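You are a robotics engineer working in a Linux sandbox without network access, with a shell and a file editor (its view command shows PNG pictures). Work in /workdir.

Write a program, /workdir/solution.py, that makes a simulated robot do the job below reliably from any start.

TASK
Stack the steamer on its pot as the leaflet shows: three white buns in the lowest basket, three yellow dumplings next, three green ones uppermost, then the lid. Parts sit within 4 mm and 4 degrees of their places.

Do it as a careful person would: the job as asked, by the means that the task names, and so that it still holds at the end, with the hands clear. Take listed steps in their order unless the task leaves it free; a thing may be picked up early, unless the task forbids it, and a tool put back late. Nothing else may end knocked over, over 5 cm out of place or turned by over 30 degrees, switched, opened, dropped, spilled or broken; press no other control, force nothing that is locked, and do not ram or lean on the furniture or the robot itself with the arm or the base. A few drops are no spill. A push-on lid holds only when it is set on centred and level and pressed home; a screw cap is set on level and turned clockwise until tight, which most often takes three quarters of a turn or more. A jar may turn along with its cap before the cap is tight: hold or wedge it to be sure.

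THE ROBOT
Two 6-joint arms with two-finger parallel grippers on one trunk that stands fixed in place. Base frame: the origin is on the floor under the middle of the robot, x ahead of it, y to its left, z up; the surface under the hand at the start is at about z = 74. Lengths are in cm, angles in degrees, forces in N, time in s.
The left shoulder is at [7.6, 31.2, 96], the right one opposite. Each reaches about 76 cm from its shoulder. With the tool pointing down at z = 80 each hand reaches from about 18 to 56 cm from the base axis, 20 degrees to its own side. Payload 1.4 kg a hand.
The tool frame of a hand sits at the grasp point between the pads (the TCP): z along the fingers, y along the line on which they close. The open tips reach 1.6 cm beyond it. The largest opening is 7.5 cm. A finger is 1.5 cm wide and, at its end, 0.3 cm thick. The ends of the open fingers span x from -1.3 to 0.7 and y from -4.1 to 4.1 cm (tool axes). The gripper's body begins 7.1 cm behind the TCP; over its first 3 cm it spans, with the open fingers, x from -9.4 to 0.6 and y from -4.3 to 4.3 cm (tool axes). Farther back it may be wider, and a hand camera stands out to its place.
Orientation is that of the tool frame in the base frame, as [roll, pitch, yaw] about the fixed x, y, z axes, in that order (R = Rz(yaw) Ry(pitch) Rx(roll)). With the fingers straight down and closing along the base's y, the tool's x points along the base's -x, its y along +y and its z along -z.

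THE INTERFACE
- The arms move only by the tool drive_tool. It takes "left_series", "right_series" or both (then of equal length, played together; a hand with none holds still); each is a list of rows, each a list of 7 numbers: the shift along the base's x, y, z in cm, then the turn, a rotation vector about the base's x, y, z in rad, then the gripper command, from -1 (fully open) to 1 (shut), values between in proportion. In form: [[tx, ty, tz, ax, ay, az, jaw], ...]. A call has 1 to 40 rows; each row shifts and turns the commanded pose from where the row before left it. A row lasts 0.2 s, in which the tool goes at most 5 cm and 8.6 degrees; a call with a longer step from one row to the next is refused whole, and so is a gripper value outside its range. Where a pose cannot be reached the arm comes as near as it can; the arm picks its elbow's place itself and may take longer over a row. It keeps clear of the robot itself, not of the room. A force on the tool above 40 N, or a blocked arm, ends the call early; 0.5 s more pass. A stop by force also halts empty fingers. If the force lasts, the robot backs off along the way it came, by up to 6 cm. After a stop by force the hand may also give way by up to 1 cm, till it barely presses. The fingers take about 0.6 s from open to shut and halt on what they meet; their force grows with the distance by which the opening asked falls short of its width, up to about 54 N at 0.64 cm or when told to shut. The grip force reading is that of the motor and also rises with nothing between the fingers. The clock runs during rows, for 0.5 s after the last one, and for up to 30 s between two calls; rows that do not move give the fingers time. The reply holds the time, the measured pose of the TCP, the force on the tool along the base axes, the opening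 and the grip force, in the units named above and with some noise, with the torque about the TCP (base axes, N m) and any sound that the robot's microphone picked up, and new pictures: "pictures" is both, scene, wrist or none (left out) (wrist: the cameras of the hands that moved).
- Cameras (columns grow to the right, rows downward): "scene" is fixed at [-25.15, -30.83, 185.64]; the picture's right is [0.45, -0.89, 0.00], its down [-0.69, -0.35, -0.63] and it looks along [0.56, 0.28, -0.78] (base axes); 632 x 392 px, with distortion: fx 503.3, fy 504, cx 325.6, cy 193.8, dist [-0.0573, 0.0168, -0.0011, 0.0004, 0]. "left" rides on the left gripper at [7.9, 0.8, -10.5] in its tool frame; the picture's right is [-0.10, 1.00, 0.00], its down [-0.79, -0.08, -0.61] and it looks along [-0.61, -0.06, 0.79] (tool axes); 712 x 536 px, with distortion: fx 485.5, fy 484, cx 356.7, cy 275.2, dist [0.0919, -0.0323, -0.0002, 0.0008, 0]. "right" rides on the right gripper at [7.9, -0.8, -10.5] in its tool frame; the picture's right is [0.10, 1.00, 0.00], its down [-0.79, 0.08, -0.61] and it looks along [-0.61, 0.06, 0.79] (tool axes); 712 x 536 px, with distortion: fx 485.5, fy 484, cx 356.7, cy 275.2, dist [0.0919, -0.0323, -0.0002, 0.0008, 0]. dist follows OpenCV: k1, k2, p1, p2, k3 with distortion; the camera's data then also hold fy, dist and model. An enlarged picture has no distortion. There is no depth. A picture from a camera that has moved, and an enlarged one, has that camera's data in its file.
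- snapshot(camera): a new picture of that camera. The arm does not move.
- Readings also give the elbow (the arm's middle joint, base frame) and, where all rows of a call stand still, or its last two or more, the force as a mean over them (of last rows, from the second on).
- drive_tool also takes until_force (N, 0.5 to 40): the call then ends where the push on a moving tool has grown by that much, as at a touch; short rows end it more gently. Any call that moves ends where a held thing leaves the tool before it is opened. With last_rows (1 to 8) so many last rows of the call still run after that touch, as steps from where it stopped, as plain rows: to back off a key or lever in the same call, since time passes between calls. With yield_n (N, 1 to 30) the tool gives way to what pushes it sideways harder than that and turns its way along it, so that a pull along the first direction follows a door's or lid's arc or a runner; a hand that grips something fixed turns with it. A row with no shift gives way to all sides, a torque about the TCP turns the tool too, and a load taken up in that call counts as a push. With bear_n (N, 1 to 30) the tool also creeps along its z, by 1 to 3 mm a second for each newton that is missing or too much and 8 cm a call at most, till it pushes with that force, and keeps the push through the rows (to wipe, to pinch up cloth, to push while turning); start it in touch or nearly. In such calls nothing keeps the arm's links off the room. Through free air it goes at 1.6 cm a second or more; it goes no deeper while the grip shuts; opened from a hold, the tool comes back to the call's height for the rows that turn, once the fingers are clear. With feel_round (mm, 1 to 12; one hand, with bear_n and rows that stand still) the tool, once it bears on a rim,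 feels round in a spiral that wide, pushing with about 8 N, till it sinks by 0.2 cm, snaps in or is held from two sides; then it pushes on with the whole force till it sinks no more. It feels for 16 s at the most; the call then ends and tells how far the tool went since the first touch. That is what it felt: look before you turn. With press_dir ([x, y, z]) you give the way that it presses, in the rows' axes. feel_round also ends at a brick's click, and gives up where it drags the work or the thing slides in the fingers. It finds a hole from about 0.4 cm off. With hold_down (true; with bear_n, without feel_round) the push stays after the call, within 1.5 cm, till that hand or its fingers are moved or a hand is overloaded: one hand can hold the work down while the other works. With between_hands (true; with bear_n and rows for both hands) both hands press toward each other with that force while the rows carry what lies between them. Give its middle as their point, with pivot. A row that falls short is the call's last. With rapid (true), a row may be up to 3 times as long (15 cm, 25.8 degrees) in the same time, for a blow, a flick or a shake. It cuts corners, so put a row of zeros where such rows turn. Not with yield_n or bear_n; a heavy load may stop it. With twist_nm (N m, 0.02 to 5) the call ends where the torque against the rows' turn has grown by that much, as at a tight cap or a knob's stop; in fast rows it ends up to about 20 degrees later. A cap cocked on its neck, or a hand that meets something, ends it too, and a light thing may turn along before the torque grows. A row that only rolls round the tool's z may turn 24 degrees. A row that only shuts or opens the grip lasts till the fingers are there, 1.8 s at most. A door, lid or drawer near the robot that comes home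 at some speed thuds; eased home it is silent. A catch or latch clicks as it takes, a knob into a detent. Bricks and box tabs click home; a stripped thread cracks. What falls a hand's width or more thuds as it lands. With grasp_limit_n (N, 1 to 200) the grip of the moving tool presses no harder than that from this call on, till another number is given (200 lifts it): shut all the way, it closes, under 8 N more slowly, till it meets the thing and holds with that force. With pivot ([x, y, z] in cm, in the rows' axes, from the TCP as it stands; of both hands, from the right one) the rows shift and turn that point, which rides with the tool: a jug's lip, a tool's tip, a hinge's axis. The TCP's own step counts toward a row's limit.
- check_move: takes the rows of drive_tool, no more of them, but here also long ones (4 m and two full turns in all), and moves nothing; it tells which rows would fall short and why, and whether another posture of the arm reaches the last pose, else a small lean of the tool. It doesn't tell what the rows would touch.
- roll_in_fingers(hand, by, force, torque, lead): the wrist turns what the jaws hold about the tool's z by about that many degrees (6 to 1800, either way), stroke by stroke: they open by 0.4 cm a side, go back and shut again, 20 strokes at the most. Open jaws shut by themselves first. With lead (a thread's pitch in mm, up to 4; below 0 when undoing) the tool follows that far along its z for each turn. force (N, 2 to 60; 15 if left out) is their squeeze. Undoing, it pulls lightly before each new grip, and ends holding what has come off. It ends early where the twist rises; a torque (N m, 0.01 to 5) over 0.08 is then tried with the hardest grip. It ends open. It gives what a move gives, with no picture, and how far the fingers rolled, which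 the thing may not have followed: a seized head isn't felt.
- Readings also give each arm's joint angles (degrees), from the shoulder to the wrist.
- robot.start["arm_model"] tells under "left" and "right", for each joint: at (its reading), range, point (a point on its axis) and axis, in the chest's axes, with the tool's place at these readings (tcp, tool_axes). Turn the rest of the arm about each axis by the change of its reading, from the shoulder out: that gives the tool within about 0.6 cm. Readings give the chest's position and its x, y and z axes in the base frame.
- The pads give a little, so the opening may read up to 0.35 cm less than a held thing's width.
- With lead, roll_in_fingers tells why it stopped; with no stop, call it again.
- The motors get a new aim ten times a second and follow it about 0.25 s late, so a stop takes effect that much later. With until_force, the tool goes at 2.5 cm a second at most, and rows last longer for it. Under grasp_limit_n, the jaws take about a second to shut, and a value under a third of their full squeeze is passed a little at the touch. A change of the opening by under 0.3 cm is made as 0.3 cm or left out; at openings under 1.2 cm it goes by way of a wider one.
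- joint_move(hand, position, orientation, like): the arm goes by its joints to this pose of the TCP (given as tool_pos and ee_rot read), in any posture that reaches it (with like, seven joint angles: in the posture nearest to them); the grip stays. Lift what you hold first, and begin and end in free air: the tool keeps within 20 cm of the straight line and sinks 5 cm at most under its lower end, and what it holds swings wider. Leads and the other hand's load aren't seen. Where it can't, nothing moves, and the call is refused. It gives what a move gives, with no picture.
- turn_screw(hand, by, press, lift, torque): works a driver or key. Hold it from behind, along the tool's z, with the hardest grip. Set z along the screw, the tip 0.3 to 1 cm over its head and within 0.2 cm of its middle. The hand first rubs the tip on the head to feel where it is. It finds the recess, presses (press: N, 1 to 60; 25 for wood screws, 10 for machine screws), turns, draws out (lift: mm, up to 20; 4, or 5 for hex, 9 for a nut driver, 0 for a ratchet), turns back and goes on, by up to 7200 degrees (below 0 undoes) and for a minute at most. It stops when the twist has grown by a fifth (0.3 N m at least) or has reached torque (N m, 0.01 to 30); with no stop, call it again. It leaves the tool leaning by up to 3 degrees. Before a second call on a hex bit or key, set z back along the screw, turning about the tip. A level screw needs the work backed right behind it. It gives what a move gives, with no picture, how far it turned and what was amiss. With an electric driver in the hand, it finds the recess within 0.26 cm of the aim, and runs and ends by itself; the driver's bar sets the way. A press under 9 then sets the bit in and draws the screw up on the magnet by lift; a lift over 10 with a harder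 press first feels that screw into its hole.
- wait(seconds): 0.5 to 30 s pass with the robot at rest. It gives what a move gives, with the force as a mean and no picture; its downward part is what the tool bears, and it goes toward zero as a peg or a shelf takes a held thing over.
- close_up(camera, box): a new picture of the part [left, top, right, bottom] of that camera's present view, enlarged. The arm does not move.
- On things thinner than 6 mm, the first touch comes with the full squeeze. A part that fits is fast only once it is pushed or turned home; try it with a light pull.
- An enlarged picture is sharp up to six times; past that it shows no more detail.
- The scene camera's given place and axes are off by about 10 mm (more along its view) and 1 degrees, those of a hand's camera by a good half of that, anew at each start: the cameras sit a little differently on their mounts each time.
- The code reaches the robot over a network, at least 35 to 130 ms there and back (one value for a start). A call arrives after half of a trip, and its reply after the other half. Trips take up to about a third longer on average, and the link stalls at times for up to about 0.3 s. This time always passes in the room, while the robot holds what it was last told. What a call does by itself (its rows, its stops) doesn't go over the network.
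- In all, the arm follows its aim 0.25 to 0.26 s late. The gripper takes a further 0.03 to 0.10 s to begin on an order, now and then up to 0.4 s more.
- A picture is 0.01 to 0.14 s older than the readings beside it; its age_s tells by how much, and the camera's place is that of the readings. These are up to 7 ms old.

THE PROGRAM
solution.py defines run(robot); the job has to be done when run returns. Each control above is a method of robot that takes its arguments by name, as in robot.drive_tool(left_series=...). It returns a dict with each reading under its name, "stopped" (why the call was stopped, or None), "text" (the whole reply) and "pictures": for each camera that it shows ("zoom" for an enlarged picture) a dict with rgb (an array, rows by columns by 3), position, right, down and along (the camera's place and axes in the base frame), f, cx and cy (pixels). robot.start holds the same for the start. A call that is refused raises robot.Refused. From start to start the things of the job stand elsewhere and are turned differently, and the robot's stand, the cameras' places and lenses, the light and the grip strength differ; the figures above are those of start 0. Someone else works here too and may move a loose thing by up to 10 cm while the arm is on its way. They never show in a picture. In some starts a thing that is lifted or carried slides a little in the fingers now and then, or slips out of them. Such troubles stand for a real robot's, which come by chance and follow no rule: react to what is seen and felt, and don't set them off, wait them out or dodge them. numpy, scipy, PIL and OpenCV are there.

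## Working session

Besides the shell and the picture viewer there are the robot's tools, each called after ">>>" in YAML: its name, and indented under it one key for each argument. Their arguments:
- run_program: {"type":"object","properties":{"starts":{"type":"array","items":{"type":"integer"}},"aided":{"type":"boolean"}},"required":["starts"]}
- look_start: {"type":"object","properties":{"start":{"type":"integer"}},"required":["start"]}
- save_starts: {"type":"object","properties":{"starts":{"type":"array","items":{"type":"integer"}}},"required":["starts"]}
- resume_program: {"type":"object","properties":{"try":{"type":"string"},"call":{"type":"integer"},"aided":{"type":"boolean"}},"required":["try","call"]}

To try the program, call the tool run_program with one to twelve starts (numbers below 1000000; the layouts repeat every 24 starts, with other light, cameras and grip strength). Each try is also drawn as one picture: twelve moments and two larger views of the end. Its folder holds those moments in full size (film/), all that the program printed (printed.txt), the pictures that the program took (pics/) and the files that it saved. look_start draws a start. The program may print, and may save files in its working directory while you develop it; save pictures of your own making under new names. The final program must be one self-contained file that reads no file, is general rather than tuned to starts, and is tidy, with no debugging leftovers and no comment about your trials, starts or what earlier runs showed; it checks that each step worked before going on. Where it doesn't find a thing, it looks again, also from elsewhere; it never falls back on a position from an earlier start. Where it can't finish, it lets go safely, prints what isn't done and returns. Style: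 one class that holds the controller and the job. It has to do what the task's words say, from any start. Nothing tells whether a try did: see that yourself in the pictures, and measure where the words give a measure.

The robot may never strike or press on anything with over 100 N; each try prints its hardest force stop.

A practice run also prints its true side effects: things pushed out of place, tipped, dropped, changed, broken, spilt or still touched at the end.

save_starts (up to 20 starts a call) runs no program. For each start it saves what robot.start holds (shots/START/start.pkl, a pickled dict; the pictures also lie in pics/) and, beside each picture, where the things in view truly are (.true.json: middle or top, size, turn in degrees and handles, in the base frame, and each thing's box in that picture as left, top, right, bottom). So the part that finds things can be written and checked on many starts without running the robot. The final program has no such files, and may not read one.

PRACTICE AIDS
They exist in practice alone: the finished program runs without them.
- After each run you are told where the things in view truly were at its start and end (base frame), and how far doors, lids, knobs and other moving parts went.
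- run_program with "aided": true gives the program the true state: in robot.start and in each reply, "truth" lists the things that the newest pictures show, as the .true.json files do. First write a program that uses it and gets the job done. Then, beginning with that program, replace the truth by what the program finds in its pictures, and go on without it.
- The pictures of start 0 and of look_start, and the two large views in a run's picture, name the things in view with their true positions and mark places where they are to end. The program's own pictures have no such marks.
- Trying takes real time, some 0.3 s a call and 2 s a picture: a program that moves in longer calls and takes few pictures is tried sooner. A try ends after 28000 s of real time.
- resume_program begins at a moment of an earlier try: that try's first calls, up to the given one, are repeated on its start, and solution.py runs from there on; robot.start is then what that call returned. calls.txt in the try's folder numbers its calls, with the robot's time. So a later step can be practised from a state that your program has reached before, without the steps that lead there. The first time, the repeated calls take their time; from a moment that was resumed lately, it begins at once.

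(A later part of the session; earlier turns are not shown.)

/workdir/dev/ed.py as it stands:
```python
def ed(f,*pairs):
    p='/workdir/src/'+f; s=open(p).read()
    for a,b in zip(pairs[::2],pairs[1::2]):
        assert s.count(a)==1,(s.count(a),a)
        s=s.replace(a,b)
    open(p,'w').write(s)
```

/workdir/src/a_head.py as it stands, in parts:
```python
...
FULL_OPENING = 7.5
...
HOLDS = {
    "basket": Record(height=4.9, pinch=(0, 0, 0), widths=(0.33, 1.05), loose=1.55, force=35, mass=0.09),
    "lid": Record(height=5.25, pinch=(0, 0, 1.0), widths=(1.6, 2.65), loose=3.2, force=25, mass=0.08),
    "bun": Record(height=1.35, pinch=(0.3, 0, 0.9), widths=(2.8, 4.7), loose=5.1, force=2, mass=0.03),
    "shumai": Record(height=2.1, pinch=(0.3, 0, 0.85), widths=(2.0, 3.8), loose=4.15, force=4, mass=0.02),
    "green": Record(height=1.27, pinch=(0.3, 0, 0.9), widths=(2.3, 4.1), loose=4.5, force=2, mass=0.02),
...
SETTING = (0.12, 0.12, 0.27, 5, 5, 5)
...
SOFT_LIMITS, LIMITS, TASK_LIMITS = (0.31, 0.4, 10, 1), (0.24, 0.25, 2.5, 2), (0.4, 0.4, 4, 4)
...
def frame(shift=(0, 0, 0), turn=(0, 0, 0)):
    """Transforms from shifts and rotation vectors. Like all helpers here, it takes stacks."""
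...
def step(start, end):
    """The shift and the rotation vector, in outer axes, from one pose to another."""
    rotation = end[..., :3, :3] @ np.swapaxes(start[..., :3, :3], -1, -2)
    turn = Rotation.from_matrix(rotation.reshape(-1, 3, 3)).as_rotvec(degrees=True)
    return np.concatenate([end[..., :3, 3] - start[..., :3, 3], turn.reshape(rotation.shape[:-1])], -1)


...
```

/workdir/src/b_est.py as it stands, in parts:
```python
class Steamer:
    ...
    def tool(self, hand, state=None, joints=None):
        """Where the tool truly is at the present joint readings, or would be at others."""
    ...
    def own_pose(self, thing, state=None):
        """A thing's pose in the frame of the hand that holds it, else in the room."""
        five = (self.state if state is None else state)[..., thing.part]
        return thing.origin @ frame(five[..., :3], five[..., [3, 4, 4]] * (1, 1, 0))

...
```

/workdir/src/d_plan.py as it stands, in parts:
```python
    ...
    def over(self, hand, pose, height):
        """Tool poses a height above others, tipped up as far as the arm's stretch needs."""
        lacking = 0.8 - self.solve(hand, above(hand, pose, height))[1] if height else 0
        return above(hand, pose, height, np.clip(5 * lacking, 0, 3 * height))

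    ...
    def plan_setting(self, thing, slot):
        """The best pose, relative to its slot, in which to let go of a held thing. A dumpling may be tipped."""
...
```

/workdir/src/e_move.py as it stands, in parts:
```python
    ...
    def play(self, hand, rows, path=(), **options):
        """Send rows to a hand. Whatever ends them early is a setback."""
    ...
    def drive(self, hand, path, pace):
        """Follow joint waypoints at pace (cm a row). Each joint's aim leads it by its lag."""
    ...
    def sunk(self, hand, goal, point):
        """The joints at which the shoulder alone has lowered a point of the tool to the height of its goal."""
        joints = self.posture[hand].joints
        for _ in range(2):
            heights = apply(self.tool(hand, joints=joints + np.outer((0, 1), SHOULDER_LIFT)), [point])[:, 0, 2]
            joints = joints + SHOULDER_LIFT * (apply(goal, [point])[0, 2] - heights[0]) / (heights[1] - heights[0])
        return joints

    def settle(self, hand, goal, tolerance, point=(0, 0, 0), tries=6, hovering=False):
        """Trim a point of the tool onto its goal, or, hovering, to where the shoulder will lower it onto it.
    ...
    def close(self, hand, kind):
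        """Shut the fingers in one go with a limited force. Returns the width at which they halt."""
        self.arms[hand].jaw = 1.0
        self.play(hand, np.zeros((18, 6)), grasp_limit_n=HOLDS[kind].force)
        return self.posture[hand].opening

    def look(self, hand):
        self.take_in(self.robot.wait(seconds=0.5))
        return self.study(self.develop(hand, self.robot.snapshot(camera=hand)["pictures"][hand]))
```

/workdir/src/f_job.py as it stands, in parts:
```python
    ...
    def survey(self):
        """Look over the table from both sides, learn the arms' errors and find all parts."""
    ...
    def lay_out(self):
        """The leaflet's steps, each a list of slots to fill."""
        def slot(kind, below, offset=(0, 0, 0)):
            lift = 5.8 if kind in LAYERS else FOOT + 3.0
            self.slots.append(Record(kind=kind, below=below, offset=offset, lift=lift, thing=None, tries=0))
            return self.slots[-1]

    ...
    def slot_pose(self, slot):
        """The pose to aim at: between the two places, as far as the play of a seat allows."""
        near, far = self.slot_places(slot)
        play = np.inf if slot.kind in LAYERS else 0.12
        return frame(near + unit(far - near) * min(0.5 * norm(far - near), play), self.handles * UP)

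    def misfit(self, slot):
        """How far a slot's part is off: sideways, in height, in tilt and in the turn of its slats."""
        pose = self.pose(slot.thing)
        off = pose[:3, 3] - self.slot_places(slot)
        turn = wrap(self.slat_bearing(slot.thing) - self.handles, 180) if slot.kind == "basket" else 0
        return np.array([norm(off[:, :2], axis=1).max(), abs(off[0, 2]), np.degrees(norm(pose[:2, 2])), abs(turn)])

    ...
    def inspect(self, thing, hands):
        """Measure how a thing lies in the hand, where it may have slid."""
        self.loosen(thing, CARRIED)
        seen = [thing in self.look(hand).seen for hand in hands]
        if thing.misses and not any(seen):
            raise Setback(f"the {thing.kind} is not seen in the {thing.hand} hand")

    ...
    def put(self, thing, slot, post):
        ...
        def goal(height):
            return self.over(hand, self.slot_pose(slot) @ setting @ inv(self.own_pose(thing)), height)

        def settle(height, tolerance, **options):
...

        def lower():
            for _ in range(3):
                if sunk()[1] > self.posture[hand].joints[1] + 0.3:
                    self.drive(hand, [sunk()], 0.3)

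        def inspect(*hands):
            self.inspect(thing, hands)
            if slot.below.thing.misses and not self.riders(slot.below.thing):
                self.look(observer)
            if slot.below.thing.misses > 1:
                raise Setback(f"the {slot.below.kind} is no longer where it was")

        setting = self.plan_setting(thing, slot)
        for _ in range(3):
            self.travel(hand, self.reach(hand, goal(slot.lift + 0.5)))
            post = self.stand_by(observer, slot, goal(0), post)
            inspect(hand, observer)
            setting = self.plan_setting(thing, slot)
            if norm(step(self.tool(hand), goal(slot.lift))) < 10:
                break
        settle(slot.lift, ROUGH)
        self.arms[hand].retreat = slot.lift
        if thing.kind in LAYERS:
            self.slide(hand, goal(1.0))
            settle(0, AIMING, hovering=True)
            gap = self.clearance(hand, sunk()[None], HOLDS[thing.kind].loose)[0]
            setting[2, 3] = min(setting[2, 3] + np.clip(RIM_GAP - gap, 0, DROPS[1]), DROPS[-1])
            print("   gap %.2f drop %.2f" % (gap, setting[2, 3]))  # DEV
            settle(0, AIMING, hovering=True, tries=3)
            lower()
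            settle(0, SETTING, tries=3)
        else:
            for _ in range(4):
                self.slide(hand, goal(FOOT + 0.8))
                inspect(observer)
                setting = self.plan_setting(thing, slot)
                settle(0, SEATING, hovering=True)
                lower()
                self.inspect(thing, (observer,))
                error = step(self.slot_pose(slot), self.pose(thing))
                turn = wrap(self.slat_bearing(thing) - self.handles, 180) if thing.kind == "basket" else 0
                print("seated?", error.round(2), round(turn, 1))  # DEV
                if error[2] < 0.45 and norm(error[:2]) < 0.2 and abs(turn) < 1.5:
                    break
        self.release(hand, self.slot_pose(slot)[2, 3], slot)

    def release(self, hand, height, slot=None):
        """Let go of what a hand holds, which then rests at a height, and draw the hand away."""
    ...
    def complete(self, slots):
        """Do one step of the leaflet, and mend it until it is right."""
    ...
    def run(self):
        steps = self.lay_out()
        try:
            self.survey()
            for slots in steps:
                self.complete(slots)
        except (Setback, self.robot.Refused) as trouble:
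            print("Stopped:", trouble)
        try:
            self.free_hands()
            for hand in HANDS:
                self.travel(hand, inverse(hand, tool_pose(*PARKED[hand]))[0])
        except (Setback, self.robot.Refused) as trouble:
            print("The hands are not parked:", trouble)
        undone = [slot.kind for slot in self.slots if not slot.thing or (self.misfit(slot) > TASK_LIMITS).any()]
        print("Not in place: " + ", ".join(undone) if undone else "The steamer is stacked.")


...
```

```bash
cd /workdir; cp -r src src_v5; cd dev; python - <<'E'
from ed import ed
ed('e_move.py', '''        """Shut the fingers in one go with a limited force. Returns the width at which they halt."""
        self.arms[hand].jaw = 1.0
        self.play(hand, np.zeros((18, 6)), grasp_limit_n=HOLDS[kind].force)
        return self.posture[hand].opening
''', '''        """Shut the fingers in one go with a limited force. Returns the width at which they halt.

        On straight, soft sides they are then told to stay, so that they do not bite a second time.
        """
        self.arms[hand].jaw = 1.0
        self.play(hand, np.zeros((18, 6)), grasp_limit_n=HOLDS[kind].force)
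        if kind == "shumai":
            self.arms[hand].jaw = min(1 - 2 * (self.posture[hand].opening - 0.1) / FULL_OPENING, 1.0)
            self.play(hand, np.zeros((3, 6)))
        return self.posture[hand].opening
''')
ed('f_job.py', '''            return self.over(hand, self.slot_pose(slot) @ setting @ inv(self.own_pose(thing)), height)
''', '''            return self.over(hand, frame(lead) @ self.slot_pose(slot) @ setting @ inv(self.own_pose(thing)), height)
''', '''        def lower():
            for _ in range(3):
                if sunk()[1] > self.posture[hand].joints[1] + 0.3:
                    self.drive(hand, [sunk()], 0.3)
''', '''        def lower(leeway):
            for _ in range(3):
                if sunk()[1] > self.posture[hand].joints[1] + 0.3:
                    self.drive(hand, [sunk()], 0.3)
                landing = self.tool(hand, joints=sunk()) @ self.own_pose(thing)
                if norm(step(self.slot_pose(slot), landing)[:2]) > leeway:
                    break
''', '''        setting = self.plan_setting(thing, slot)
        for _ in range(3):
''', '''        setting, lead = self.plan_setting(thing, slot), np.zeros(3)
        for _ in range(3):
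''', '''            lower()
            settle(0, SETTING, tries=3)
''', '''            lower(np.inf)
            settle(0, SETTING, tries=3)
''', '''                lower()
                self.inspect(thing, (observer,))
''', '''                lower(0.22)
                self.inspect(thing, (observer,))
''', '''                    break
        self.release(hand, self.slot_pose(slot)[2, 3], slot)
''', '''                    break
                lead[:2] -= 0.4 * np.clip(error[:2], -0.3, 0.3)
        self.release(hand, self.slot_pose(slot)[2, 3], slot)
''', '''        steps = self.lay_out()
        try:
            self.survey()
            for slots in steps:
                self.complete(slots)
''', '''        steps, done = self.lay_out(), []
        try:
            self.survey()
            for slots in steps:
                self.complete(slots)
                done += [slot for slot in slots if (self.misfit(slot) < TASK_LIMITS).all()]
''', '''        undone = [slot.kind for slot in self.slots if not slot.thing or (self.misfit(slot) > TASK_LIMITS).any()]
''', '''        undone = [slot.kind for slot in self.slots if slot not in done]
''')
E
cd ..; ./mk.sh; cat src/c_find.py
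```

```text
    # ------------------------------------------------------------ finding things
    def find_board(self):
        """The dumplings stand in two rows along the middle of their board."""
        places = np.array([self.place(thing)[:2] for thing in self.things if thing.kind in LAYERS], np.float32)
        centre, (first, second), angle = cv2.minAreaRect(places)
        self.board = frame((*centre, BOARD_TOP), (angle + 90 * (first < second)) * UP)

    def beyond_board(self, points):
        return (abs(apply(inv(self.board), points)[..., :2]) - BOARD_SIZE / 2).max(-1)

    def free_places(self, kind, centre=None, reach=np.inf):
        """Places where a part could stand: on the table, the board or the slats of an open basket."""
        x, y = grid(*(np.arange(*span, 0.35) for span in WORK_AREA))
        places = np.c_[x, y, np.full(len(x), TABLE)]
        if centre is not None:
            places = places[norm(places[:, :2] - centre[:2], axis=1) < reach]
        if kind in LAYERS:
            places[:, 2] = BOARD_TOP if self.board is None else np.where(self.beyond_board(places) < 0, BOARD_TOP, TABLE)
        radius = SHAPES[kind].radius
        free = np.ones(len(places), bool)
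        for thing in sorted(self.things, key=lambda t: self.place(t)[2]):
            apart = norm(places[:, :2] - self.place(thing)[:2], axis=1)
            free &= apart > 0.85 * (radius + SHAPES[thing.kind].radius)
            if kind in LAYERS and thing.kind == "basket":
                within = apart < WALL - 0.85 * radius
                places[within, 2] = self.place(thing)[2] + FLOOR
                free |= within
        return places[free]

    def search(self, kind, views, places):
        """How well a part at each of these places fits the views, by its colour and its outline."""
        shape = SHAPES[kind]
        spots = np.vstack([radius * level(np.arange(0, 360, 60.0)) + height * UP for radius, height in shape.spots])
        tinted, tint_count, edges, edge_count = np.zeros((4, len(places)))
        in_range = []
        for view in views:
            points = apply(inv(view.pose), places[:, None] + spots)
            pixels = project(view, points)
            clear = (lookup(view.clear, pixels) > 0) & (points[..., 2] > 8) & (points[..., 2] < 55)
            tinted += (clear & lookup(view.tints[shape.tint], pixels)).sum(1)
            tint_count += clear.sum(1)
            in_range.append(clear.sum(1) >= 3)
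        colour = tinted / np.maximum(tint_count, 6)
        cells = np.round(places / (6, 6, 0.5)) @ (1e6, 1e3, 1)
        for cell in np.unique(cells[colour > 0.4]):
            members = np.flatnonzero((cells == cell) & (colour > 0.4))
            for view, near in zip(views, in_range):
                some = members[near[members]]
                if len(some):
                    poses = inv(view.pose) @ frame(places[some])
                    points, tangents = self.visible(view, kind, inv(view.pose) @ frame(places[some].mean(0)))
                    every = 1 if kind in LAYERS else 3
                    total, shown = edge_score(view, view.coarse, poses, points[::every], tangents[::every])
                    edges[some] += total
                    edge_count[some] += shown
        return edges / (edge_count + 8) * np.minimum(0.4 + 0.8 * colour, 1)

    def discover(self, kind, views, count, centre=None, reach=np.inf):
        """Add up to count parts of a kind that the views show, and return them."""
        places = self.free_places(kind, centre, reach)
        scores = self.search(kind, views, places)
        found = []
        for _ in range(count + 3):
            if len(found) == count or scores.max(initial=0) < 0.5:
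                break
            place = places[scores.argmax()]
            before = self.state.copy(), self.covariance.copy()
            thing = self.add(kind, place)
            votes = []
            for view in views:
                self.enter(view)
                votes.append(self.match(view, thing))
            print("discover", kind, place, round(scores.max(), 2), votes.count(True), votes.count(False))  # DEV
            good = votes.count(True) > votes.count(False)
            if good:
                found.append(thing)
            else:
                self.things.remove(thing)
                self.state, self.covariance = before
            scores[norm(places - place, axis=1) < (1.7 * SHAPES[kind].radius if good else 1.2)] = 0
        return found

    def read_slats(self, view, basket):
        """Learn the way in which a basket's slats run: along it, the shade of its floor changes least."""
        x, y = np.meshgrid(*[np.arange(-6.2, 6.21, 0.1)] * 2)
        pose = inv(self.camera(view.hand)) @ self.pose(basket)
        points = np.c_[x.ravel(), y.ravel(), np.full(x.size, FLOOR)]
        pixels = project(view, apply(pose, points))
        shown = self.unhidden(view, apply(self.pose(basket), points)) & (lookup(view.clear, pixels) > 0)
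        shown = cv2.erode((shown.reshape(x.shape) & (np.hypot(x, y) < 6.2)).astype(np.float32), np.ones((7, 7)))
        if shown.sum() < 1200:
            return
        floor = cv2.remap(view.soft.mean(2), pixels.reshape(*x.shape, 2).astype(np.float32), None, cv2.INTER_LINEAR)
        usual = cv2.GaussianBlur(floor * shown, (0, 0), 5) / (cv2.GaussianBlur(shown, (0, 0), 5) + 1e-6)
        shade, points = (floor - usual)[shown > 0], points[shown.ravel() > 0]

        def explained(angle):
            strips = (points @ level(angle + 90) * 10 + 70).astype(int)
            return (np.bincount(strips, shade) ** 2 / (np.bincount(strips) + 3)).sum() / (shade @ shade + 1e-9)

        angles = max(np.arange(0, 180, 2.0), key=explained) + np.arange(-3, 3.1, 0.5)
        shares = np.array([explained(angle) for angle in angles])
        weights = np.maximum(shares - 0.9 * shares.max(), 0) + 1e-9
        doubt = 0.5 + 1000 / shown.sum()
        view.slats = getattr(view, "slats", []) + [(basket, weights @ angles / weights.sum(), shares.max(), shown.sum())]  # DEV
        if shares.max() > 0.45:
            surprise = wrap(weights @ angles / weights.sum() - basket.slats, 180)
            gain = 1 / (1 + doubt / max(basket.slats_doubt, (surprise / 3) ** 2))
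            basket.slats, basket.slats_doubt = basket.slats + gain * surprise, gain * doubt

    def slat_bearing(self, basket):
        return bearing(self.pose(basket)[:3, :3] @ level(basket.slats))

    def read_handles(self, views, pot):
        """The bearing of the pot's handles, taken so that the pot's back is away from the robot."""
        shares = np.linspace(0.1, 0.9, 4)[:, None, None]
        wire = (HANDLE[:-1] + shares * np.diff(HANDLE, axis=0)).reshape(-1, 2)
        wire = np.c_[np.vstack([wire, -wire]), np.full(2 * len(wire), HANDLE_HEIGHT)]
        tangents = np.tile(unit(np.pad(np.diff(HANDLE, axis=0), ((0, 0), (0, 1)))), (8, 1))
        angles = bearing(self.place(pot)) + np.arange(0, 180, 1.0)
        scores = np.zeros(len(angles))
        for view in views:
            self.enter(view)
            if self.match(view, pot):
                for i, angle in enumerate(angles):
                    pose = inv(self.camera(view.hand)) @ frame(self.place(pot), angle * UP)
                    eye = inv(pose)[:3, 3]
                    keep = ~blocks("pot", wire, eye)
                    for side in (-1, 1):
                        edge = wire + side * HANDLE_WIRE * unit(np.cross(tangents, eye - wire))
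                        scores[i] += edge_score(view, view.fine, pose[None], edge[keep], tangents[keep])[0][0]
        near = (scores.argmax() + np.arange(-3, 4)) % len(angles)
        weights = scores[near] - scores[near].min() + 1e-9
        return angles[scores.argmax()] + weights @ np.arange(-3, 4) / weights.sum()
```

>>> run_program:
  starts: [31,32,34,36,25,27,28,39,40,41,42,43]
  aided: true

```text
start 31: the program ran to its end; ended at 1480 s after 750 calls; force stops 0; side effects: none; picture: runs/033_start31/film.png
truly, at the start (base frame, cm): steamer pot middle [63.3, 3.9, 77.0], turned -135.0 degrees; steamer basket middle [74.2, 38.3, 76.9], turned -129.0 degrees; pork bun middle [61.9, 22.7, 76.9], turned -95.0 degrees; pork bun middle [43.0, 12.6, 76.9], turned 105.0 degrees; pork bun middle [56.1, 16.9, 76.9], turned -15.0 degrees; steamer basket middle [79.4, 18.2, 76.9], turned -115.0 degrees; shumai dumpling middle [37.2, 6.8, 76.8], turned -175.0 degrees; shumai dumpling middle [60.4, 30.0, 76.8], turned -135.0 degrees; shumai dumpling middle [50.3, 11.1, 76.8], turned 65.0 degrees; steamer basket middle [48.6, -15.0, 76.9], turned -88.0 degrees; cabbage dumpling middle [54.6, 24.2, 76.8], turned -55.0 degrees; cabbage dumpling middle [44.5, 5.3, 76.8], turned 145.0 degrees; cabbage dumpling middle [48.8, 18.4, 76.8], turned 25.0 degrees; steamer lid middle [29.5, -6.3, 76.9], turned -143.0 degrees; dumpling board middle [51.0, 16.2, 74.6], turned -135.0 degrees
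truly, at the end (base frame, cm): steamer pot middle [63.3, 3.9, 77.0], turned -135.0 degrees; steamer basket middle [63.4, 3.9, 82.1], turned -135.0 degrees; steamer basket middle [63.3, 3.9, 87.1], turned -135.0 degrees; steamer basket middle [63.3, 4.0, 92.1], turned -135.0 degrees; steamer lid middle [63.1, 4.0, 97.1], turned -48.0 degrees; knurled nut middle [15.7, -44.0, 74.7], turned -135.0 degrees; knurled nut middle [20.5, -48.8, 74.7], turned -135.0 degrees; bearing block middle [11.5, -48.2, 75.6], turned -135.0 degrees; bearing block middle [16.3, -53.0, 75.6], turned -135.0 degrees; bridge bar middle [9.0, -54.0, 74.6], turned -135.0 degrees; dough ramp middle [17.7, -62.2, 76.9], turned -135.0 degrees; side frame middle [5.1, -57.8, 78.4], turned -135.0 degrees; dumpling board middle [51.0, 16.2, 74.6], turned -135.0 degrees
calls 750 clock 1479.7 cpu 182

start 32: the program ran to its end; ended at 1147 s after 568 calls; force stops 0; side effects: none; picture: runs/033_start32/film.png
truly, at the start (base frame, cm): steamer pot middle [63.3, 3.9, 77.0], turned -135.0 degrees; steamer basket middle [74.5, 39.6, 76.9], turned -135.0 degrees; pork bun middle [61.6, 23.6, 76.9], turned -95.0 degrees; pork bun middle [42.6, 13.6, 76.9], turned 105.0 degrees; pork bun middle [55.7, 17.8, 76.9], turned -15.0 degrees; steamer basket middle [79.1, 18.8, 76.9], turned -124.0 degrees; shumai dumpling middle [36.8, 7.8, 76.8], turned -175.0 degrees; shumai dumpling middle [60.1, 30.9, 76.8], turned -135.0 degrees; shumai dumpling middle [49.9, 12.1, 76.8], turned 65.0 degrees; steamer basket middle [49.1, -13.2, 76.9], turned -79.0 degrees; cabbage dumpling middle [54.3, 25.1, 76.8], turned -55.0 degrees; cabbage dumpling middle [44.1, 6.3, 76.8], turned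 145.0 degrees; cabbage dumpling middle [48.4, 19.3, 76.8], turned 25.0 degrees; steamer lid middle [27.9, -8.4, 76.9], turned -142.0 degrees; dumpling board middle [50.6, 17.1, 74.6], turned -135.0 degrees
truly, at the end (base frame, cm): steamer pot middle [63.3, 3.9, 77.0], turned -135.0 degrees; steamer basket middle [63.3, 4.0, 82.1], turned -135.0 degrees; steamer basket middle [63.2, 3.9, 87.1], turned -135.0 degrees; steamer basket middle [63.0, 3.8, 92.1], turned -134.0 degrees; steamer lid middle [63.1, 3.9, 97.1], turned 173.0 degrees; bearing block middle [16.3, -53.0, 75.6], turned -135.0 degrees; dough ramp middle [17.7, -62.2, 76.9], turned -135.0 degrees; dumpling board middle [50.6, 17.1, 74.6], turned -135.0 degrees
calls 568 clock 1146.7 cpu 142

start 34: the program ran to its end; ended at 1094 s after 543 calls; force stops 0; side effects: none; picture: runs/033_start34/film.png
truly, at the start (base frame, cm): steamer pot middle [63.3, 3.9, 77.0], turned -135.0 degrees; steamer basket middle [74.5, 40.1, 76.9], turned -136.0 degrees; pork bun middle [61.1, 22.1, 76.9], turned -96.0 degrees; pork bun middle [42.0, 12.5, 76.9], turned 104.0 degrees; pork bun middle [55.2, 16.5, 76.9], turned -16.0 degrees; steamer basket middle [81.1, 21.7, 76.9], turned -133.0 degrees; shumai dumpling middle [36.1, 6.8, 76.8], turned -176.0 degrees; shumai dumpling middle [59.8, 29.5, 76.8], turned -136.0 degrees; shumai dumpling middle [49.2, 10.8, 76.8], turned 64.0 degrees; steamer basket middle [48.9, -13.3, 76.9], turned -97.0 degrees; cabbage dumpling middle [53.8, 23.8, 76.8], turned -56.0 degrees; cabbage dumpling middle [43.3, 5.1, 76.8], turned 144.0 degrees; cabbage dumpling middle [47.9, 18.1, 76.8], turned 24.0 degrees; steamer lid middle [29.1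, -7.0, 76.9], turned -130.0 degrees; dumpling board middle [50.1, 15.9, 74.6], turned -136.0 degrees; knurled nut middle [20.5, -48.8, 74.7], turned -135.0 degrees
truly, at the end (base frame, cm): steamer pot middle [63.3, 3.9, 77.0], turned -135.0 degrees; steamer basket middle [63.2, 3.8, 82.1], turned -135.0 degrees; steamer basket middle [63.3, 3.9, 87.1], turned -135.0 degrees; steamer basket middle [63.3, 3.9, 92.1], turned -135.0 degrees; steamer lid middle [63.3, 3.8, 97.1], turned -19.0 degrees; knurled nut middle [20.5, -48.8, 74.7], turned -135.0 degrees; dumpling board middle [50.1, 15.9, 74.6], turned -136.0 degrees
calls 543 clock 1093.7 cpu 137

start 36: the program ran to its end; ended at 1501 s after 846 calls; force stops 0; side effects: none; picture: runs/033_start36/film.png
truly, at the start (base frame, cm): steamer pot middle [63.3, 3.9, 77.0], turned -135.0 degrees; steamer basket middle [74.2, 38.4, 76.9], turned -144.0 degrees; pork bun middle [61.2, 23.9, 76.9], turned -96.0 degrees; pork bun middle [42.2, 14.1, 76.9], turned 104.0 degrees; pork bun middle [55.3, 18.2, 76.9], turned -16.0 degrees; steamer basket middle [80.5, 16.2, 76.9], turned -131.0 degrees; shumai dumpling middle [36.3, 8.4, 76.8], turned -176.0 degrees; shumai dumpling middle [59.8, 31.2, 76.8], turned -136.0 degrees; shumai dumpling middle [49.4, 12.5, 76.8], turned 64.0 degrees; steamer basket middle [48.6, -14.2, 76.9], turned -90.0 degrees; cabbage dumpling middle [53.9, 25.5, 76.8], turned -56.0 degrees; cabbage dumpling middle [43.5, 6.8, 76.8], turned 144.0 degrees; cabbage dumpling middle [48.1, 19.8, 76.8], turned 24.0 degrees; steamer lid middle [29.1, -8.3, 76.9], turned -136.0 degrees; dumpling board middle [50.2, 17.6, 74.6], turned -136.0 degrees
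truly, at the end (base frame, cm): steamer pot middle [63.3, 3.9, 77.0], turned -135.0 degrees; steamer basket middle [63.3, 3.9, 82.1], turned -135.0 degrees; pork bun middle [65.6, 1.3, 82.1], turned -130.0 degrees; steamer basket middle [63.3, 4.0, 87.1], turned -135.0 degrees; shumai dumpling middle [36.3, 8.4, 76.8], turned -176.0 degrees; shumai dumpling middle [59.8, 23.5, 77.0], turned 154.0 degrees; shumai dumpling middle [49.4, 12.5, 76.8], turned 64.0 degrees; steamer basket middle [48.6, -14.2, 76.9], turned -90.0 degrees; cabbage dumpling middle [53.9, 25.5, 76.8], turned -56.0 degrees; cabbage dumpling middle [43.5, 6.8, 76.8], turned 144.0 degrees; cabbage dumpling middle [48.1, 19.8, 76.8], turned 24.0 degrees; steamer lid middle [29.1, -8.3, 76.9], turned -136.0 degrees; knurled nut middle [15.7, -44.0, 74.7], turned -135.0 degrees; knurled nut middle [20.5, -48.8, 74.7], turned -135.0 degrees; bearing block middle [16.3, -53.0, 75.6], turned -135.0 degrees; dough ramp middle [17.7, -62.2, 76.9], turned -135.0 degrees
calls 846 clock 1501.1 cpu 176

start 25: the program ran to its end; ended at 1487 s after 781 calls; force stops 0; side effects: st shumai0 broken; picture: runs/033_start25/film.png
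truly, at the start (base frame, cm): steamer pot middle [63.3, 3.9, 77.0], turned -135.0 degrees; steamer basket middle [73.8, 38.1, 76.9], turned -141.0 degrees; pork bun middle [61.4, 23.5, 76.9], turned -98.0 degrees; pork bun middle [42.0, 14.3, 76.9], turned 102.0 degrees; pork bun middle [55.3, 18.0, 76.9], turned -18.0 degrees; steamer basket middle [80.6, 16.4, 76.9], turned -136.0 degrees; shumai dumpling middle [36.0, 8.7, 76.8], turned -178.0 degrees; shumai dumpling middle [60.2, 30.9, 76.8], turned -138.0 degrees; shumai dumpling middle [49.3, 12.5, 76.8], turned 62.0 degrees; steamer basket middle [49.0, -12.2, 76.9], turned -95.0 degrees; cabbage dumpling middle [54.2, 25.3, 76.8], turned -58.0 degrees; cabbage dumpling middle [43.2, 6.9, 76.8], turned 142.0 degrees; cabbage dumpling middle [48.1, 19.8, 76.8], turned 22.0 degrees; steamer lid middle [30.2, -7.6, 76.9], turned -135.0 degrees; dumpling board middle [50.2, 17.5, 74.6], turned -138.0 degrees
truly, at the end (base frame, cm): steamer pot middle [63.3, 3.9, 77.0], turned -135.0 degrees; steamer basket middle [63.3, 3.9, 82.1], turned -136.0 degrees; steamer basket middle [80.6, 16.4, 76.9], turned -136.0 degrees; shumai dumpling middle [33.6, 3.3, 75.7], turned 95.0 degrees; shumai dumpling middle [65.8, 1.4, 87.0], turned -145.0 degrees; shumai dumpling middle [64.2, 7.5, 87.0], turned 34.0 degrees; steamer basket middle [63.3, 3.9, 87.1], turned -136.0 degrees; cabbage dumpling middle [54.2, 25.3, 76.8], turned -58.0 degrees; cabbage dumpling middle [43.2, 6.9, 76.8], turned 142.0 degrees; cabbage dumpling middle [48.1, 19.8, 76.8], turned 22.0 degrees; steamer lid middle [30.2, -7.6, 76.9], turned -135.0 degrees; knurled nut middle [15.7, -44.0, 74.7], turned -135.0 degrees; knurled nut middle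 [20.5, -48.8, 74.7], turned -135.0 degrees; bearing block middle [16.3, -53.0, 75.6], turned -135.0 degrees; dough ramp middle [17.7, -62.2, 76.9], turned -135.0 degrees; side frame middle [5.1, -57.8, 78.4], turned -135.0 degrees
calls 781 clock 1487.0 cpu 196

start 27: the program ran to its end; ended at 1465 s after 763 calls; force stops 0; side effects: st shumai0 on the floor; st shumai0 broken; picture: runs/033_start27/film.png
truly, at the start (base frame, cm): steamer pot middle [63.3, 3.9, 77.0], turned -135.0 degrees; steamer basket middle [75.1, 40.1, 76.9], turned -137.0 degrees; pork bun middle [61.9, 22.7, 76.9], turned -95.0 degrees; pork bun middle [43.0, 12.6, 76.9], turned 105.0 degrees; pork bun middle [56.1, 16.9, 76.9], turned -15.0 degrees; steamer basket middle [79.0, 20.0, 76.9], turned -138.0 degrees; shumai dumpling middle [37.2, 6.8, 76.8], turned -175.0 degrees; shumai dumpling middle [60.4, 30.0, 76.8], turned -135.0 degrees; shumai dumpling middle [50.3, 11.1, 76.8], turned 65.0 degrees; steamer basket middle [46.4, -16.3, 76.9], turned -82.0 degrees; cabbage dumpling middle [54.6, 24.2, 76.8], turned -55.0 degrees; cabbage dumpling middle [44.5, 5.3, 76.8], turned 145.0 degrees; cabbage dumpling middle [48.8, 18.4, 76.8], turned 25.0 degrees; steamer lid middle [26.2, -9.6, 76.9], turned -131.0 degrees; dumpling board middle [51.0, 16.2, 74.6], turned -135.0 degrees; knurled nut middle [15.7, -44.0, 74.7], turned -135.0 degrees
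truly, at the end (base frame, cm): steamer pot middle [63.3, 3.9, 77.0], turned -135.0 degrees; steamer basket middle [63.3, 4.0, 82.1], turned -135.0 degrees; steamer basket middle [63.4, 4.0, 87.1], turned -136.0 degrees; shumai dumpling middle [66.0, 1.4, 87.0], turned -100.0 degrees; shumai dumpling middle [64.4, 7.5, 87.0], turned 127.0 degrees; steamer basket middle [46.4, -16.3, 76.9], turned -82.0 degrees; cabbage dumpling middle [54.6, 24.2, 76.8], turned -55.0 degrees; cabbage dumpling middle [44.5, 5.3, 76.8], turned 145.0 degrees; cabbage dumpling middle [48.8, 18.4, 76.8], turned 25.0 degrees; steamer lid middle [26.2, -9.6, 76.9], turned -131.0 degrees; knurled nut middle [15.7, -44.0, 74.7], turned -135.0 degrees; knurled nut middle [20.5, -48.8, 74.7], turned -135.0 degrees; bearing block middle [11.5, -48.2, 75.6], turned -135.0 degrees; bearing block middle [16.3, -53.0, 75.6], turned -135.0 degrees; dough ramp middle [17.7, -62.2, 76.9], turned -135.0 degrees; side frame middle [5.1, -57.8, 78.4], turned -135.0 degrees
calls 763 clock 1464.8 cpu 183

start 28: the program ran to its end; ended at 1205 s after 618 calls; force stops 0; side effects: none; picture: runs/033_start28/film.png
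truly, at the start (base frame, cm): steamer pot middle [63.3, 3.9, 77.0], turned -135.0 degrees; steamer basket middle [74.6, 38.5, 76.9], turned -140.0 degrees; pork bun middle [59.3, 22.8, 76.9], turned -94.0 degrees; pork bun middle [40.6, 12.2, 76.9], turned 106.0 degrees; pork bun middle [53.6, 16.8, 76.9], turned -14.0 degrees; steamer basket middle [80.6, 17.4, 76.9], turned -122.0 degrees; shumai dumpling middle [35.0, 6.3, 76.8], turned -174.0 degrees; shumai dumpling middle [57.6, 30.0, 76.8], turned -134.0 degrees; shumai dumpling middle [48.0, 10.9, 76.8], turned 66.0 degrees; steamer basket middle [49.0, -12.2, 76.9], turned -95.0 degrees; cabbage dumpling middle [52.0, 24.1, 76.8], turned -54.0 degrees; cabbage dumpling middle [42.3, 4.9, 76.8], turned 146.0 degrees; cabbage dumpling middle [46.3, 18.1, 76.8], turned 26.0 degrees; steamer lid middle [30.2, -7.6, 76.9], turned -135.0 degrees; dumpling board middle [48.5, 16.0, 74.6], turned -134.0 degrees
truly, at the end (base frame, cm): steamer pot middle [63.3, 3.9, 77.0], turned -135.0 degrees; steamer basket middle [63.3, 3.9, 82.1], turned -135.0 degrees; steamer basket middle [63.2, 3.8, 92.1], turned -135.0 degrees; steamer basket middle [63.2, 3.8, 87.1], turned -135.0 degrees; steamer lid middle [63.3, 3.7, 97.1], turned -177.0 degrees; knurled nut middle [15.7, -44.0, 74.7], turned -135.0 degrees; knurled nut middle [20.5, -48.8, 74.7], turned -135.0 degrees; bearing block middle [16.3, -53.0, 75.6], turned -135.0 degrees; bridge bar middle [9.0, -54.0, 74.6], turned -135.0 degrees; side frame middle [5.1, -57.8, 78.4], turned -135.0 degrees; dumpling board middle [48.7, 15.8, 74.6], turned -133.0 degrees
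calls 618 clock 1205.0 cpu 141

start 39: the program ran to its end; ended at 1095 s after 548 calls; force stops 0; side effects: none; picture: runs/033_start39/film.png
truly, at the start (base frame, cm): steamer pot middle [63.3, 3.9, 77.0], turned -135.0 degrees; steamer basket middle [74.1, 38.9, 76.9], turned -135.0 degrees; pork bun middle [62.7, 24.4, 76.9], turned -94.0 degrees; pork bun middle [44.0, 14.0, 76.9], turned 106.0 degrees; pork bun middle [57.0, 18.5, 76.9], turned -14.0 degrees; steamer basket middle [79.8, 16.7, 76.9], turned -130.0 degrees; shumai dumpling middle [38.3, 8.1, 76.8], turned -174.0 degrees; shumai dumpling middle [61.1, 31.6, 76.8], turned -134.0 degrees; shumai dumpling middle [51.3, 12.6, 76.8], turned 66.0 degrees; steamer basket middle [49.0, -12.2, 76.9], turned -95.0 degrees; cabbage dumpling middle [55.4, 25.7, 76.8], turned -54.0 degrees; cabbage dumpling middle [45.6, 6.7, 76.8], turned 146.0 degrees; cabbage dumpling middle [49.7, 19.9, 76.8], turned 26.0 degrees; steamer lid middle [31.0, -3.2, 76.9], turned -135.0 degrees; dumpling board middle [51.9, 17.7, 74.6], turned -134.0 degrees
truly, at the end (base frame, cm): steamer pot middle [63.3, 3.9, 77.0], turned -135.0 degrees; steamer basket middle [63.4, 3.9, 82.1], turned -135.0 degrees; steamer basket middle [63.4, 3.8, 87.1], turned -135.0 degrees; shumai dumpling middle [59.9, 3.0, 87.0], turned -46.0 degrees; steamer basket middle [63.3, 3.9, 92.1], turned -135.0 degrees; cabbage dumpling middle [66.1, 1.4, 92.0], turned -96.0 degrees; cabbage dumpling middle [64.3, 7.6, 92.0], turned 154.0 degrees; cabbage dumpling middle [57.6, 11.9, 76.8], turned 17.0 degrees; steamer lid middle [31.0, -3.2, 76.9], turned -135.0 degrees; knurled nut middle [15.7, -44.0,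 74.7], turned -135.0 degrees; knurled nut middle [20.5, -48.8, 74.7], turned -135.0 degrees; bearing block middle [16.3, -53.0, 75.6], turned -135.0 degrees; bridge bar middle [9.0, -54.0, 74.6], turned -135.0 degrees; side frame middle [5.1, -57.8, 78.4], turned -135.0 degrees; dumpling board middle [52.6, 17.1, 74.6], turned -134.0 degrees
calls 548 clock 1095.0 cpu 157

start 40: the program ran to its end; ended at 1315 s after 650 calls; force stops 0; side effects: none; picture: runs/033_start40/film.png
truly, at the start (base frame, cm): steamer pot middle [63.3, 3.9, 77.0], turned -135.0 degrees; steamer basket middle [74.7, 39.1, 76.9], turned -137.0 degrees; pork bun middle [59.3, 23.1, 76.9], turned -94.0 degrees; pork bun middle [40.6, 12.6, 76.9], turned 106.0 degrees; pork bun middle [53.6, 17.2, 76.9], turned -14.0 degrees; steamer basket middle [79.4, 18.2, 76.9], turned -115.0 degrees; shumai dumpling middle [34.9, 6.7, 76.8], turned -174.0 degrees; shumai dumpling middle [57.7, 30.3, 76.8], turned -134.0 degrees; shumai dumpling middle [47.9, 11.3, 76.8], turned 66.0 degrees; steamer basket middle [47.2, -13.5, 76.9], turned -73.0 degrees; cabbage dumpling middle [52.0, 24.4, 76.8], turned -54.0 degrees; cabbage dumpling middle [42.2, 5.4, 76.8], turned 146.0 degrees; cabbage dumpling middle [46.3, 18.5, 76.8], turned 26.0 degrees; steamer lid middle [27.6, -7.6, 76.9], turned -133.0 degrees; dumpling board middle [48.6, 16.4, 74.6], turned -134.0 degrees
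truly, at the end (base frame, cm): steamer pot middle [63.3, 3.9, 77.0], turned -135.0 degrees; steamer basket middle [63.2, 4.0, 82.1], turned -135.0 degrees; steamer basket middle [63.3, 3.9, 87.1], turned -135.0 degrees; steamer basket middle [63.4, 3.9, 92.1], turned -135.0 degrees; steamer lid middle [63.3, 3.9, 97.1], turned 176.0 degrees; dumpling board middle [48.6, 16.4, 74.6], turned -134.0 degrees
calls 650 clock 1314.8 cpu 152

start 41: the program ran to its end; ended at 1327 s after 688 calls; force stops 0; side effects: none; picture: runs/033_start41/film.png
truly, at the start (base frame, cm): steamer pot middle [63.3, 3.9, 77.0], turned -135.0 degrees; steamer basket middle [74.7, 37.0, 76.9], turned -135.0 degrees; pork bun middle [61.9, 22.7, 76.9], turned -95.0 degrees; pork bun middle [43.0, 12.6, 76.9], turned 105.0 degrees; pork bun middle [56.1, 16.9, 76.9], turned -15.0 degrees; steamer basket middle [80.5, 18.4, 76.9], turned -121.0 degrees; shumai dumpling middle [37.2, 6.8, 76.8], turned -175.0 degrees; shumai dumpling middle [60.4, 30.0, 76.8], turned -135.0 degrees; shumai dumpling middle [50.3, 11.1, 76.8], turned 65.0 degrees; steamer basket middle [49.0, -12.2, 76.9], turned -95.0 degrees; cabbage dumpling middle [54.6, 24.2, 76.8], turned -55.0 degrees; cabbage dumpling middle [44.5, 5.3, 76.8], turned 145.0 degrees; cabbage dumpling middle [48.8, 18.4, 76.8], turned 25.0 degrees; steamer lid middle [27.7, -8.7, 76.9], turned -130.0 degrees; dumpling board middle [51.0, 16.2, 74.6], turned -135.0 degrees; knurled nut middle [15.7, -44.0, 74.7], turned -135.0 degrees
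truly, at the end (base frame, cm): steamer pot middle [63.3, 3.9, 77.0], turned -135.0 degrees; steamer basket middle [63.3, 3.8, 82.1], turned -135.0 degrees; steamer basket middle [63.3, 3.9, 87.1], turned -135.0 degrees; steamer basket middle [63.1, 3.8, 92.1], turned -136.0 degrees; steamer lid middle [63.1, 3.8, 97.1], turned -174.0 degrees; knurled nut middle [15.7, -44.0, 74.7], turned -135.0 degrees; knurled nut middle [20.5, -48.8, 74.7], turned -135.0 degrees; bearing block middle [16.3, -53.0, 75.6], turned -135.0 degrees; bridge bar middle [9.0, -54.0, 74.6], turned -135.0 degrees; dough ramp middle [17.7, -62.2, 76.9], turned -135.0 degrees; side frame middle [5.1, -57.8, 78.4], turned -135.0 degrees; dumpling board middle [51.0, 16.2, 74.6], turned -135.0 degrees
calls 688 clock 1327.3 cpu 157

start 42: the program ran to its end; ended at 1170 s after 585 calls; force stops 0; side effects: none; picture: runs/033_start42/film.png
truly, at the start (base frame, cm): steamer pot middle [63.3, 3.9, 77.0], turned -135.0 degrees; steamer basket middle [76.7, 40.8, 76.9], turned -129.0 degrees; pork bun middle [62.6, 24.9, 76.9], turned -95.0 degrees; pork bun middle [43.8, 14.6, 76.9], turned 105.0 degrees; pork bun middle [56.9, 19.0, 76.9], turned -15.0 degrees; steamer basket middle [81.0, 18.9, 76.9], turned -114.0 degrees; shumai dumpling middle [38.1, 8.8, 76.8], turned -175.0 degrees; shumai dumpling middle [61.1, 32.1, 76.8], turned -135.0 degrees; shumai dumpling middle [51.1, 13.2, 76.8], turned 65.0 degrees; steamer basket middle [49.0, -12.2, 76.9], turned -95.0 degrees; cabbage dumpling middle [55.3, 26.3, 76.8], turned -55.0 degrees; cabbage dumpling middle [45.4, 7.3, 76.8], turned 145.0 degrees; cabbage dumpling middle [49.6, 20.4, 76.8], turned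 25.0 degrees; steamer lid middle [29.1, -6.8, 76.9], turned -136.0 degrees; dumpling board middle [51.8, 18.3, 74.6], turned -135.0 degrees
truly, at the end (base frame, cm): steamer pot middle [63.3, 3.9, 77.0], turned -135.0 degrees; steamer basket middle [63.4, 4.0, 82.1], turned -135.0 degrees; steamer basket middle [63.4, 3.9, 87.1], turned -135.0 degrees; steamer basket middle [63.4, 4.0, 92.1], turned -135.0 degrees; steamer lid middle [63.3, 3.9, 97.1], turned 172.0 degrees; knurled nut middle [15.7, -44.0, 74.7], turned -135.0 degrees; bearing block middle [16.3, -53.0, 75.6], turned -135.0 degrees; bridge bar middle [9.0, -54.0, 74.6], turned -135.0 degrees; dough ramp middle [17.7, -62.2, 76.9], turned -135.0 degrees; side frame middle [5.1, -57.8, 78.4], turned -135.0 degrees; dumpling board middle [51.8, 18.3, 74.6], turned -135.0 degrees
calls 585 clock 1170.1 cpu 143

start 43: the program ran to its end; ended at 1176 s after 606 calls; force stops 0; side effects: none; picture: runs/033_start43/film.png
truly, at the start (base frame, cm): steamer pot middle [63.3, 3.9, 77.0], turned -135.0 degrees; steamer basket middle [76.5, 39.5, 76.9], turned -132.0 degrees; pork bun middle [60.4, 23.7, 76.9], turned -93.0 degrees; pork bun middle [41.8, 13.1, 76.9], turned 107.0 degrees; pork bun middle [54.7, 17.8, 76.9], turned -13.0 degrees; steamer basket middle [79.4, 18.2, 76.9], turned -115.0 degrees; shumai dumpling middle [36.2, 7.1, 76.8], turned -173.0 degrees; shumai dumpling middle [58.7, 31.0, 76.8], turned -133.0 degrees; shumai dumpling middle [49.1, 11.8, 76.8], turned 67.0 degrees; steamer basket middle [47.1, -15.4, 76.9], turned -80.0 degrees; cabbage dumpling middle [53.0, 25.0, 76.8], turned -53.0 degrees; cabbage dumpling middle [43.5, 5.8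, 76.8], turned 147.0 degrees; cabbage dumpling middle [47.4, 19.0, 76.8], turned 27.0 degrees; steamer lid middle [29.3, -5.5, 76.9], turned -138.0 degrees; dumpling board middle [49.7, 16.9, 74.6], turned -133.0 degrees
truly, at the end (base frame, cm): steamer pot middle [63.3, 3.9, 77.0], turned -135.0 degrees; steamer basket middle [63.3, 3.9, 82.1], turned -135.0 degrees; steamer basket middle [63.3, 4.0, 87.1], turned -135.0 degrees; steamer basket middle [63.4, 3.9, 92.1], turned -135.0 degrees; steamer lid middle [63.3, 4.0, 97.1], turned 177.0 degrees; dumpling board middle [49.8, 16.9, 74.6], turned -133.0 degrees
calls 606 clock 1176.5 cpu 145
```

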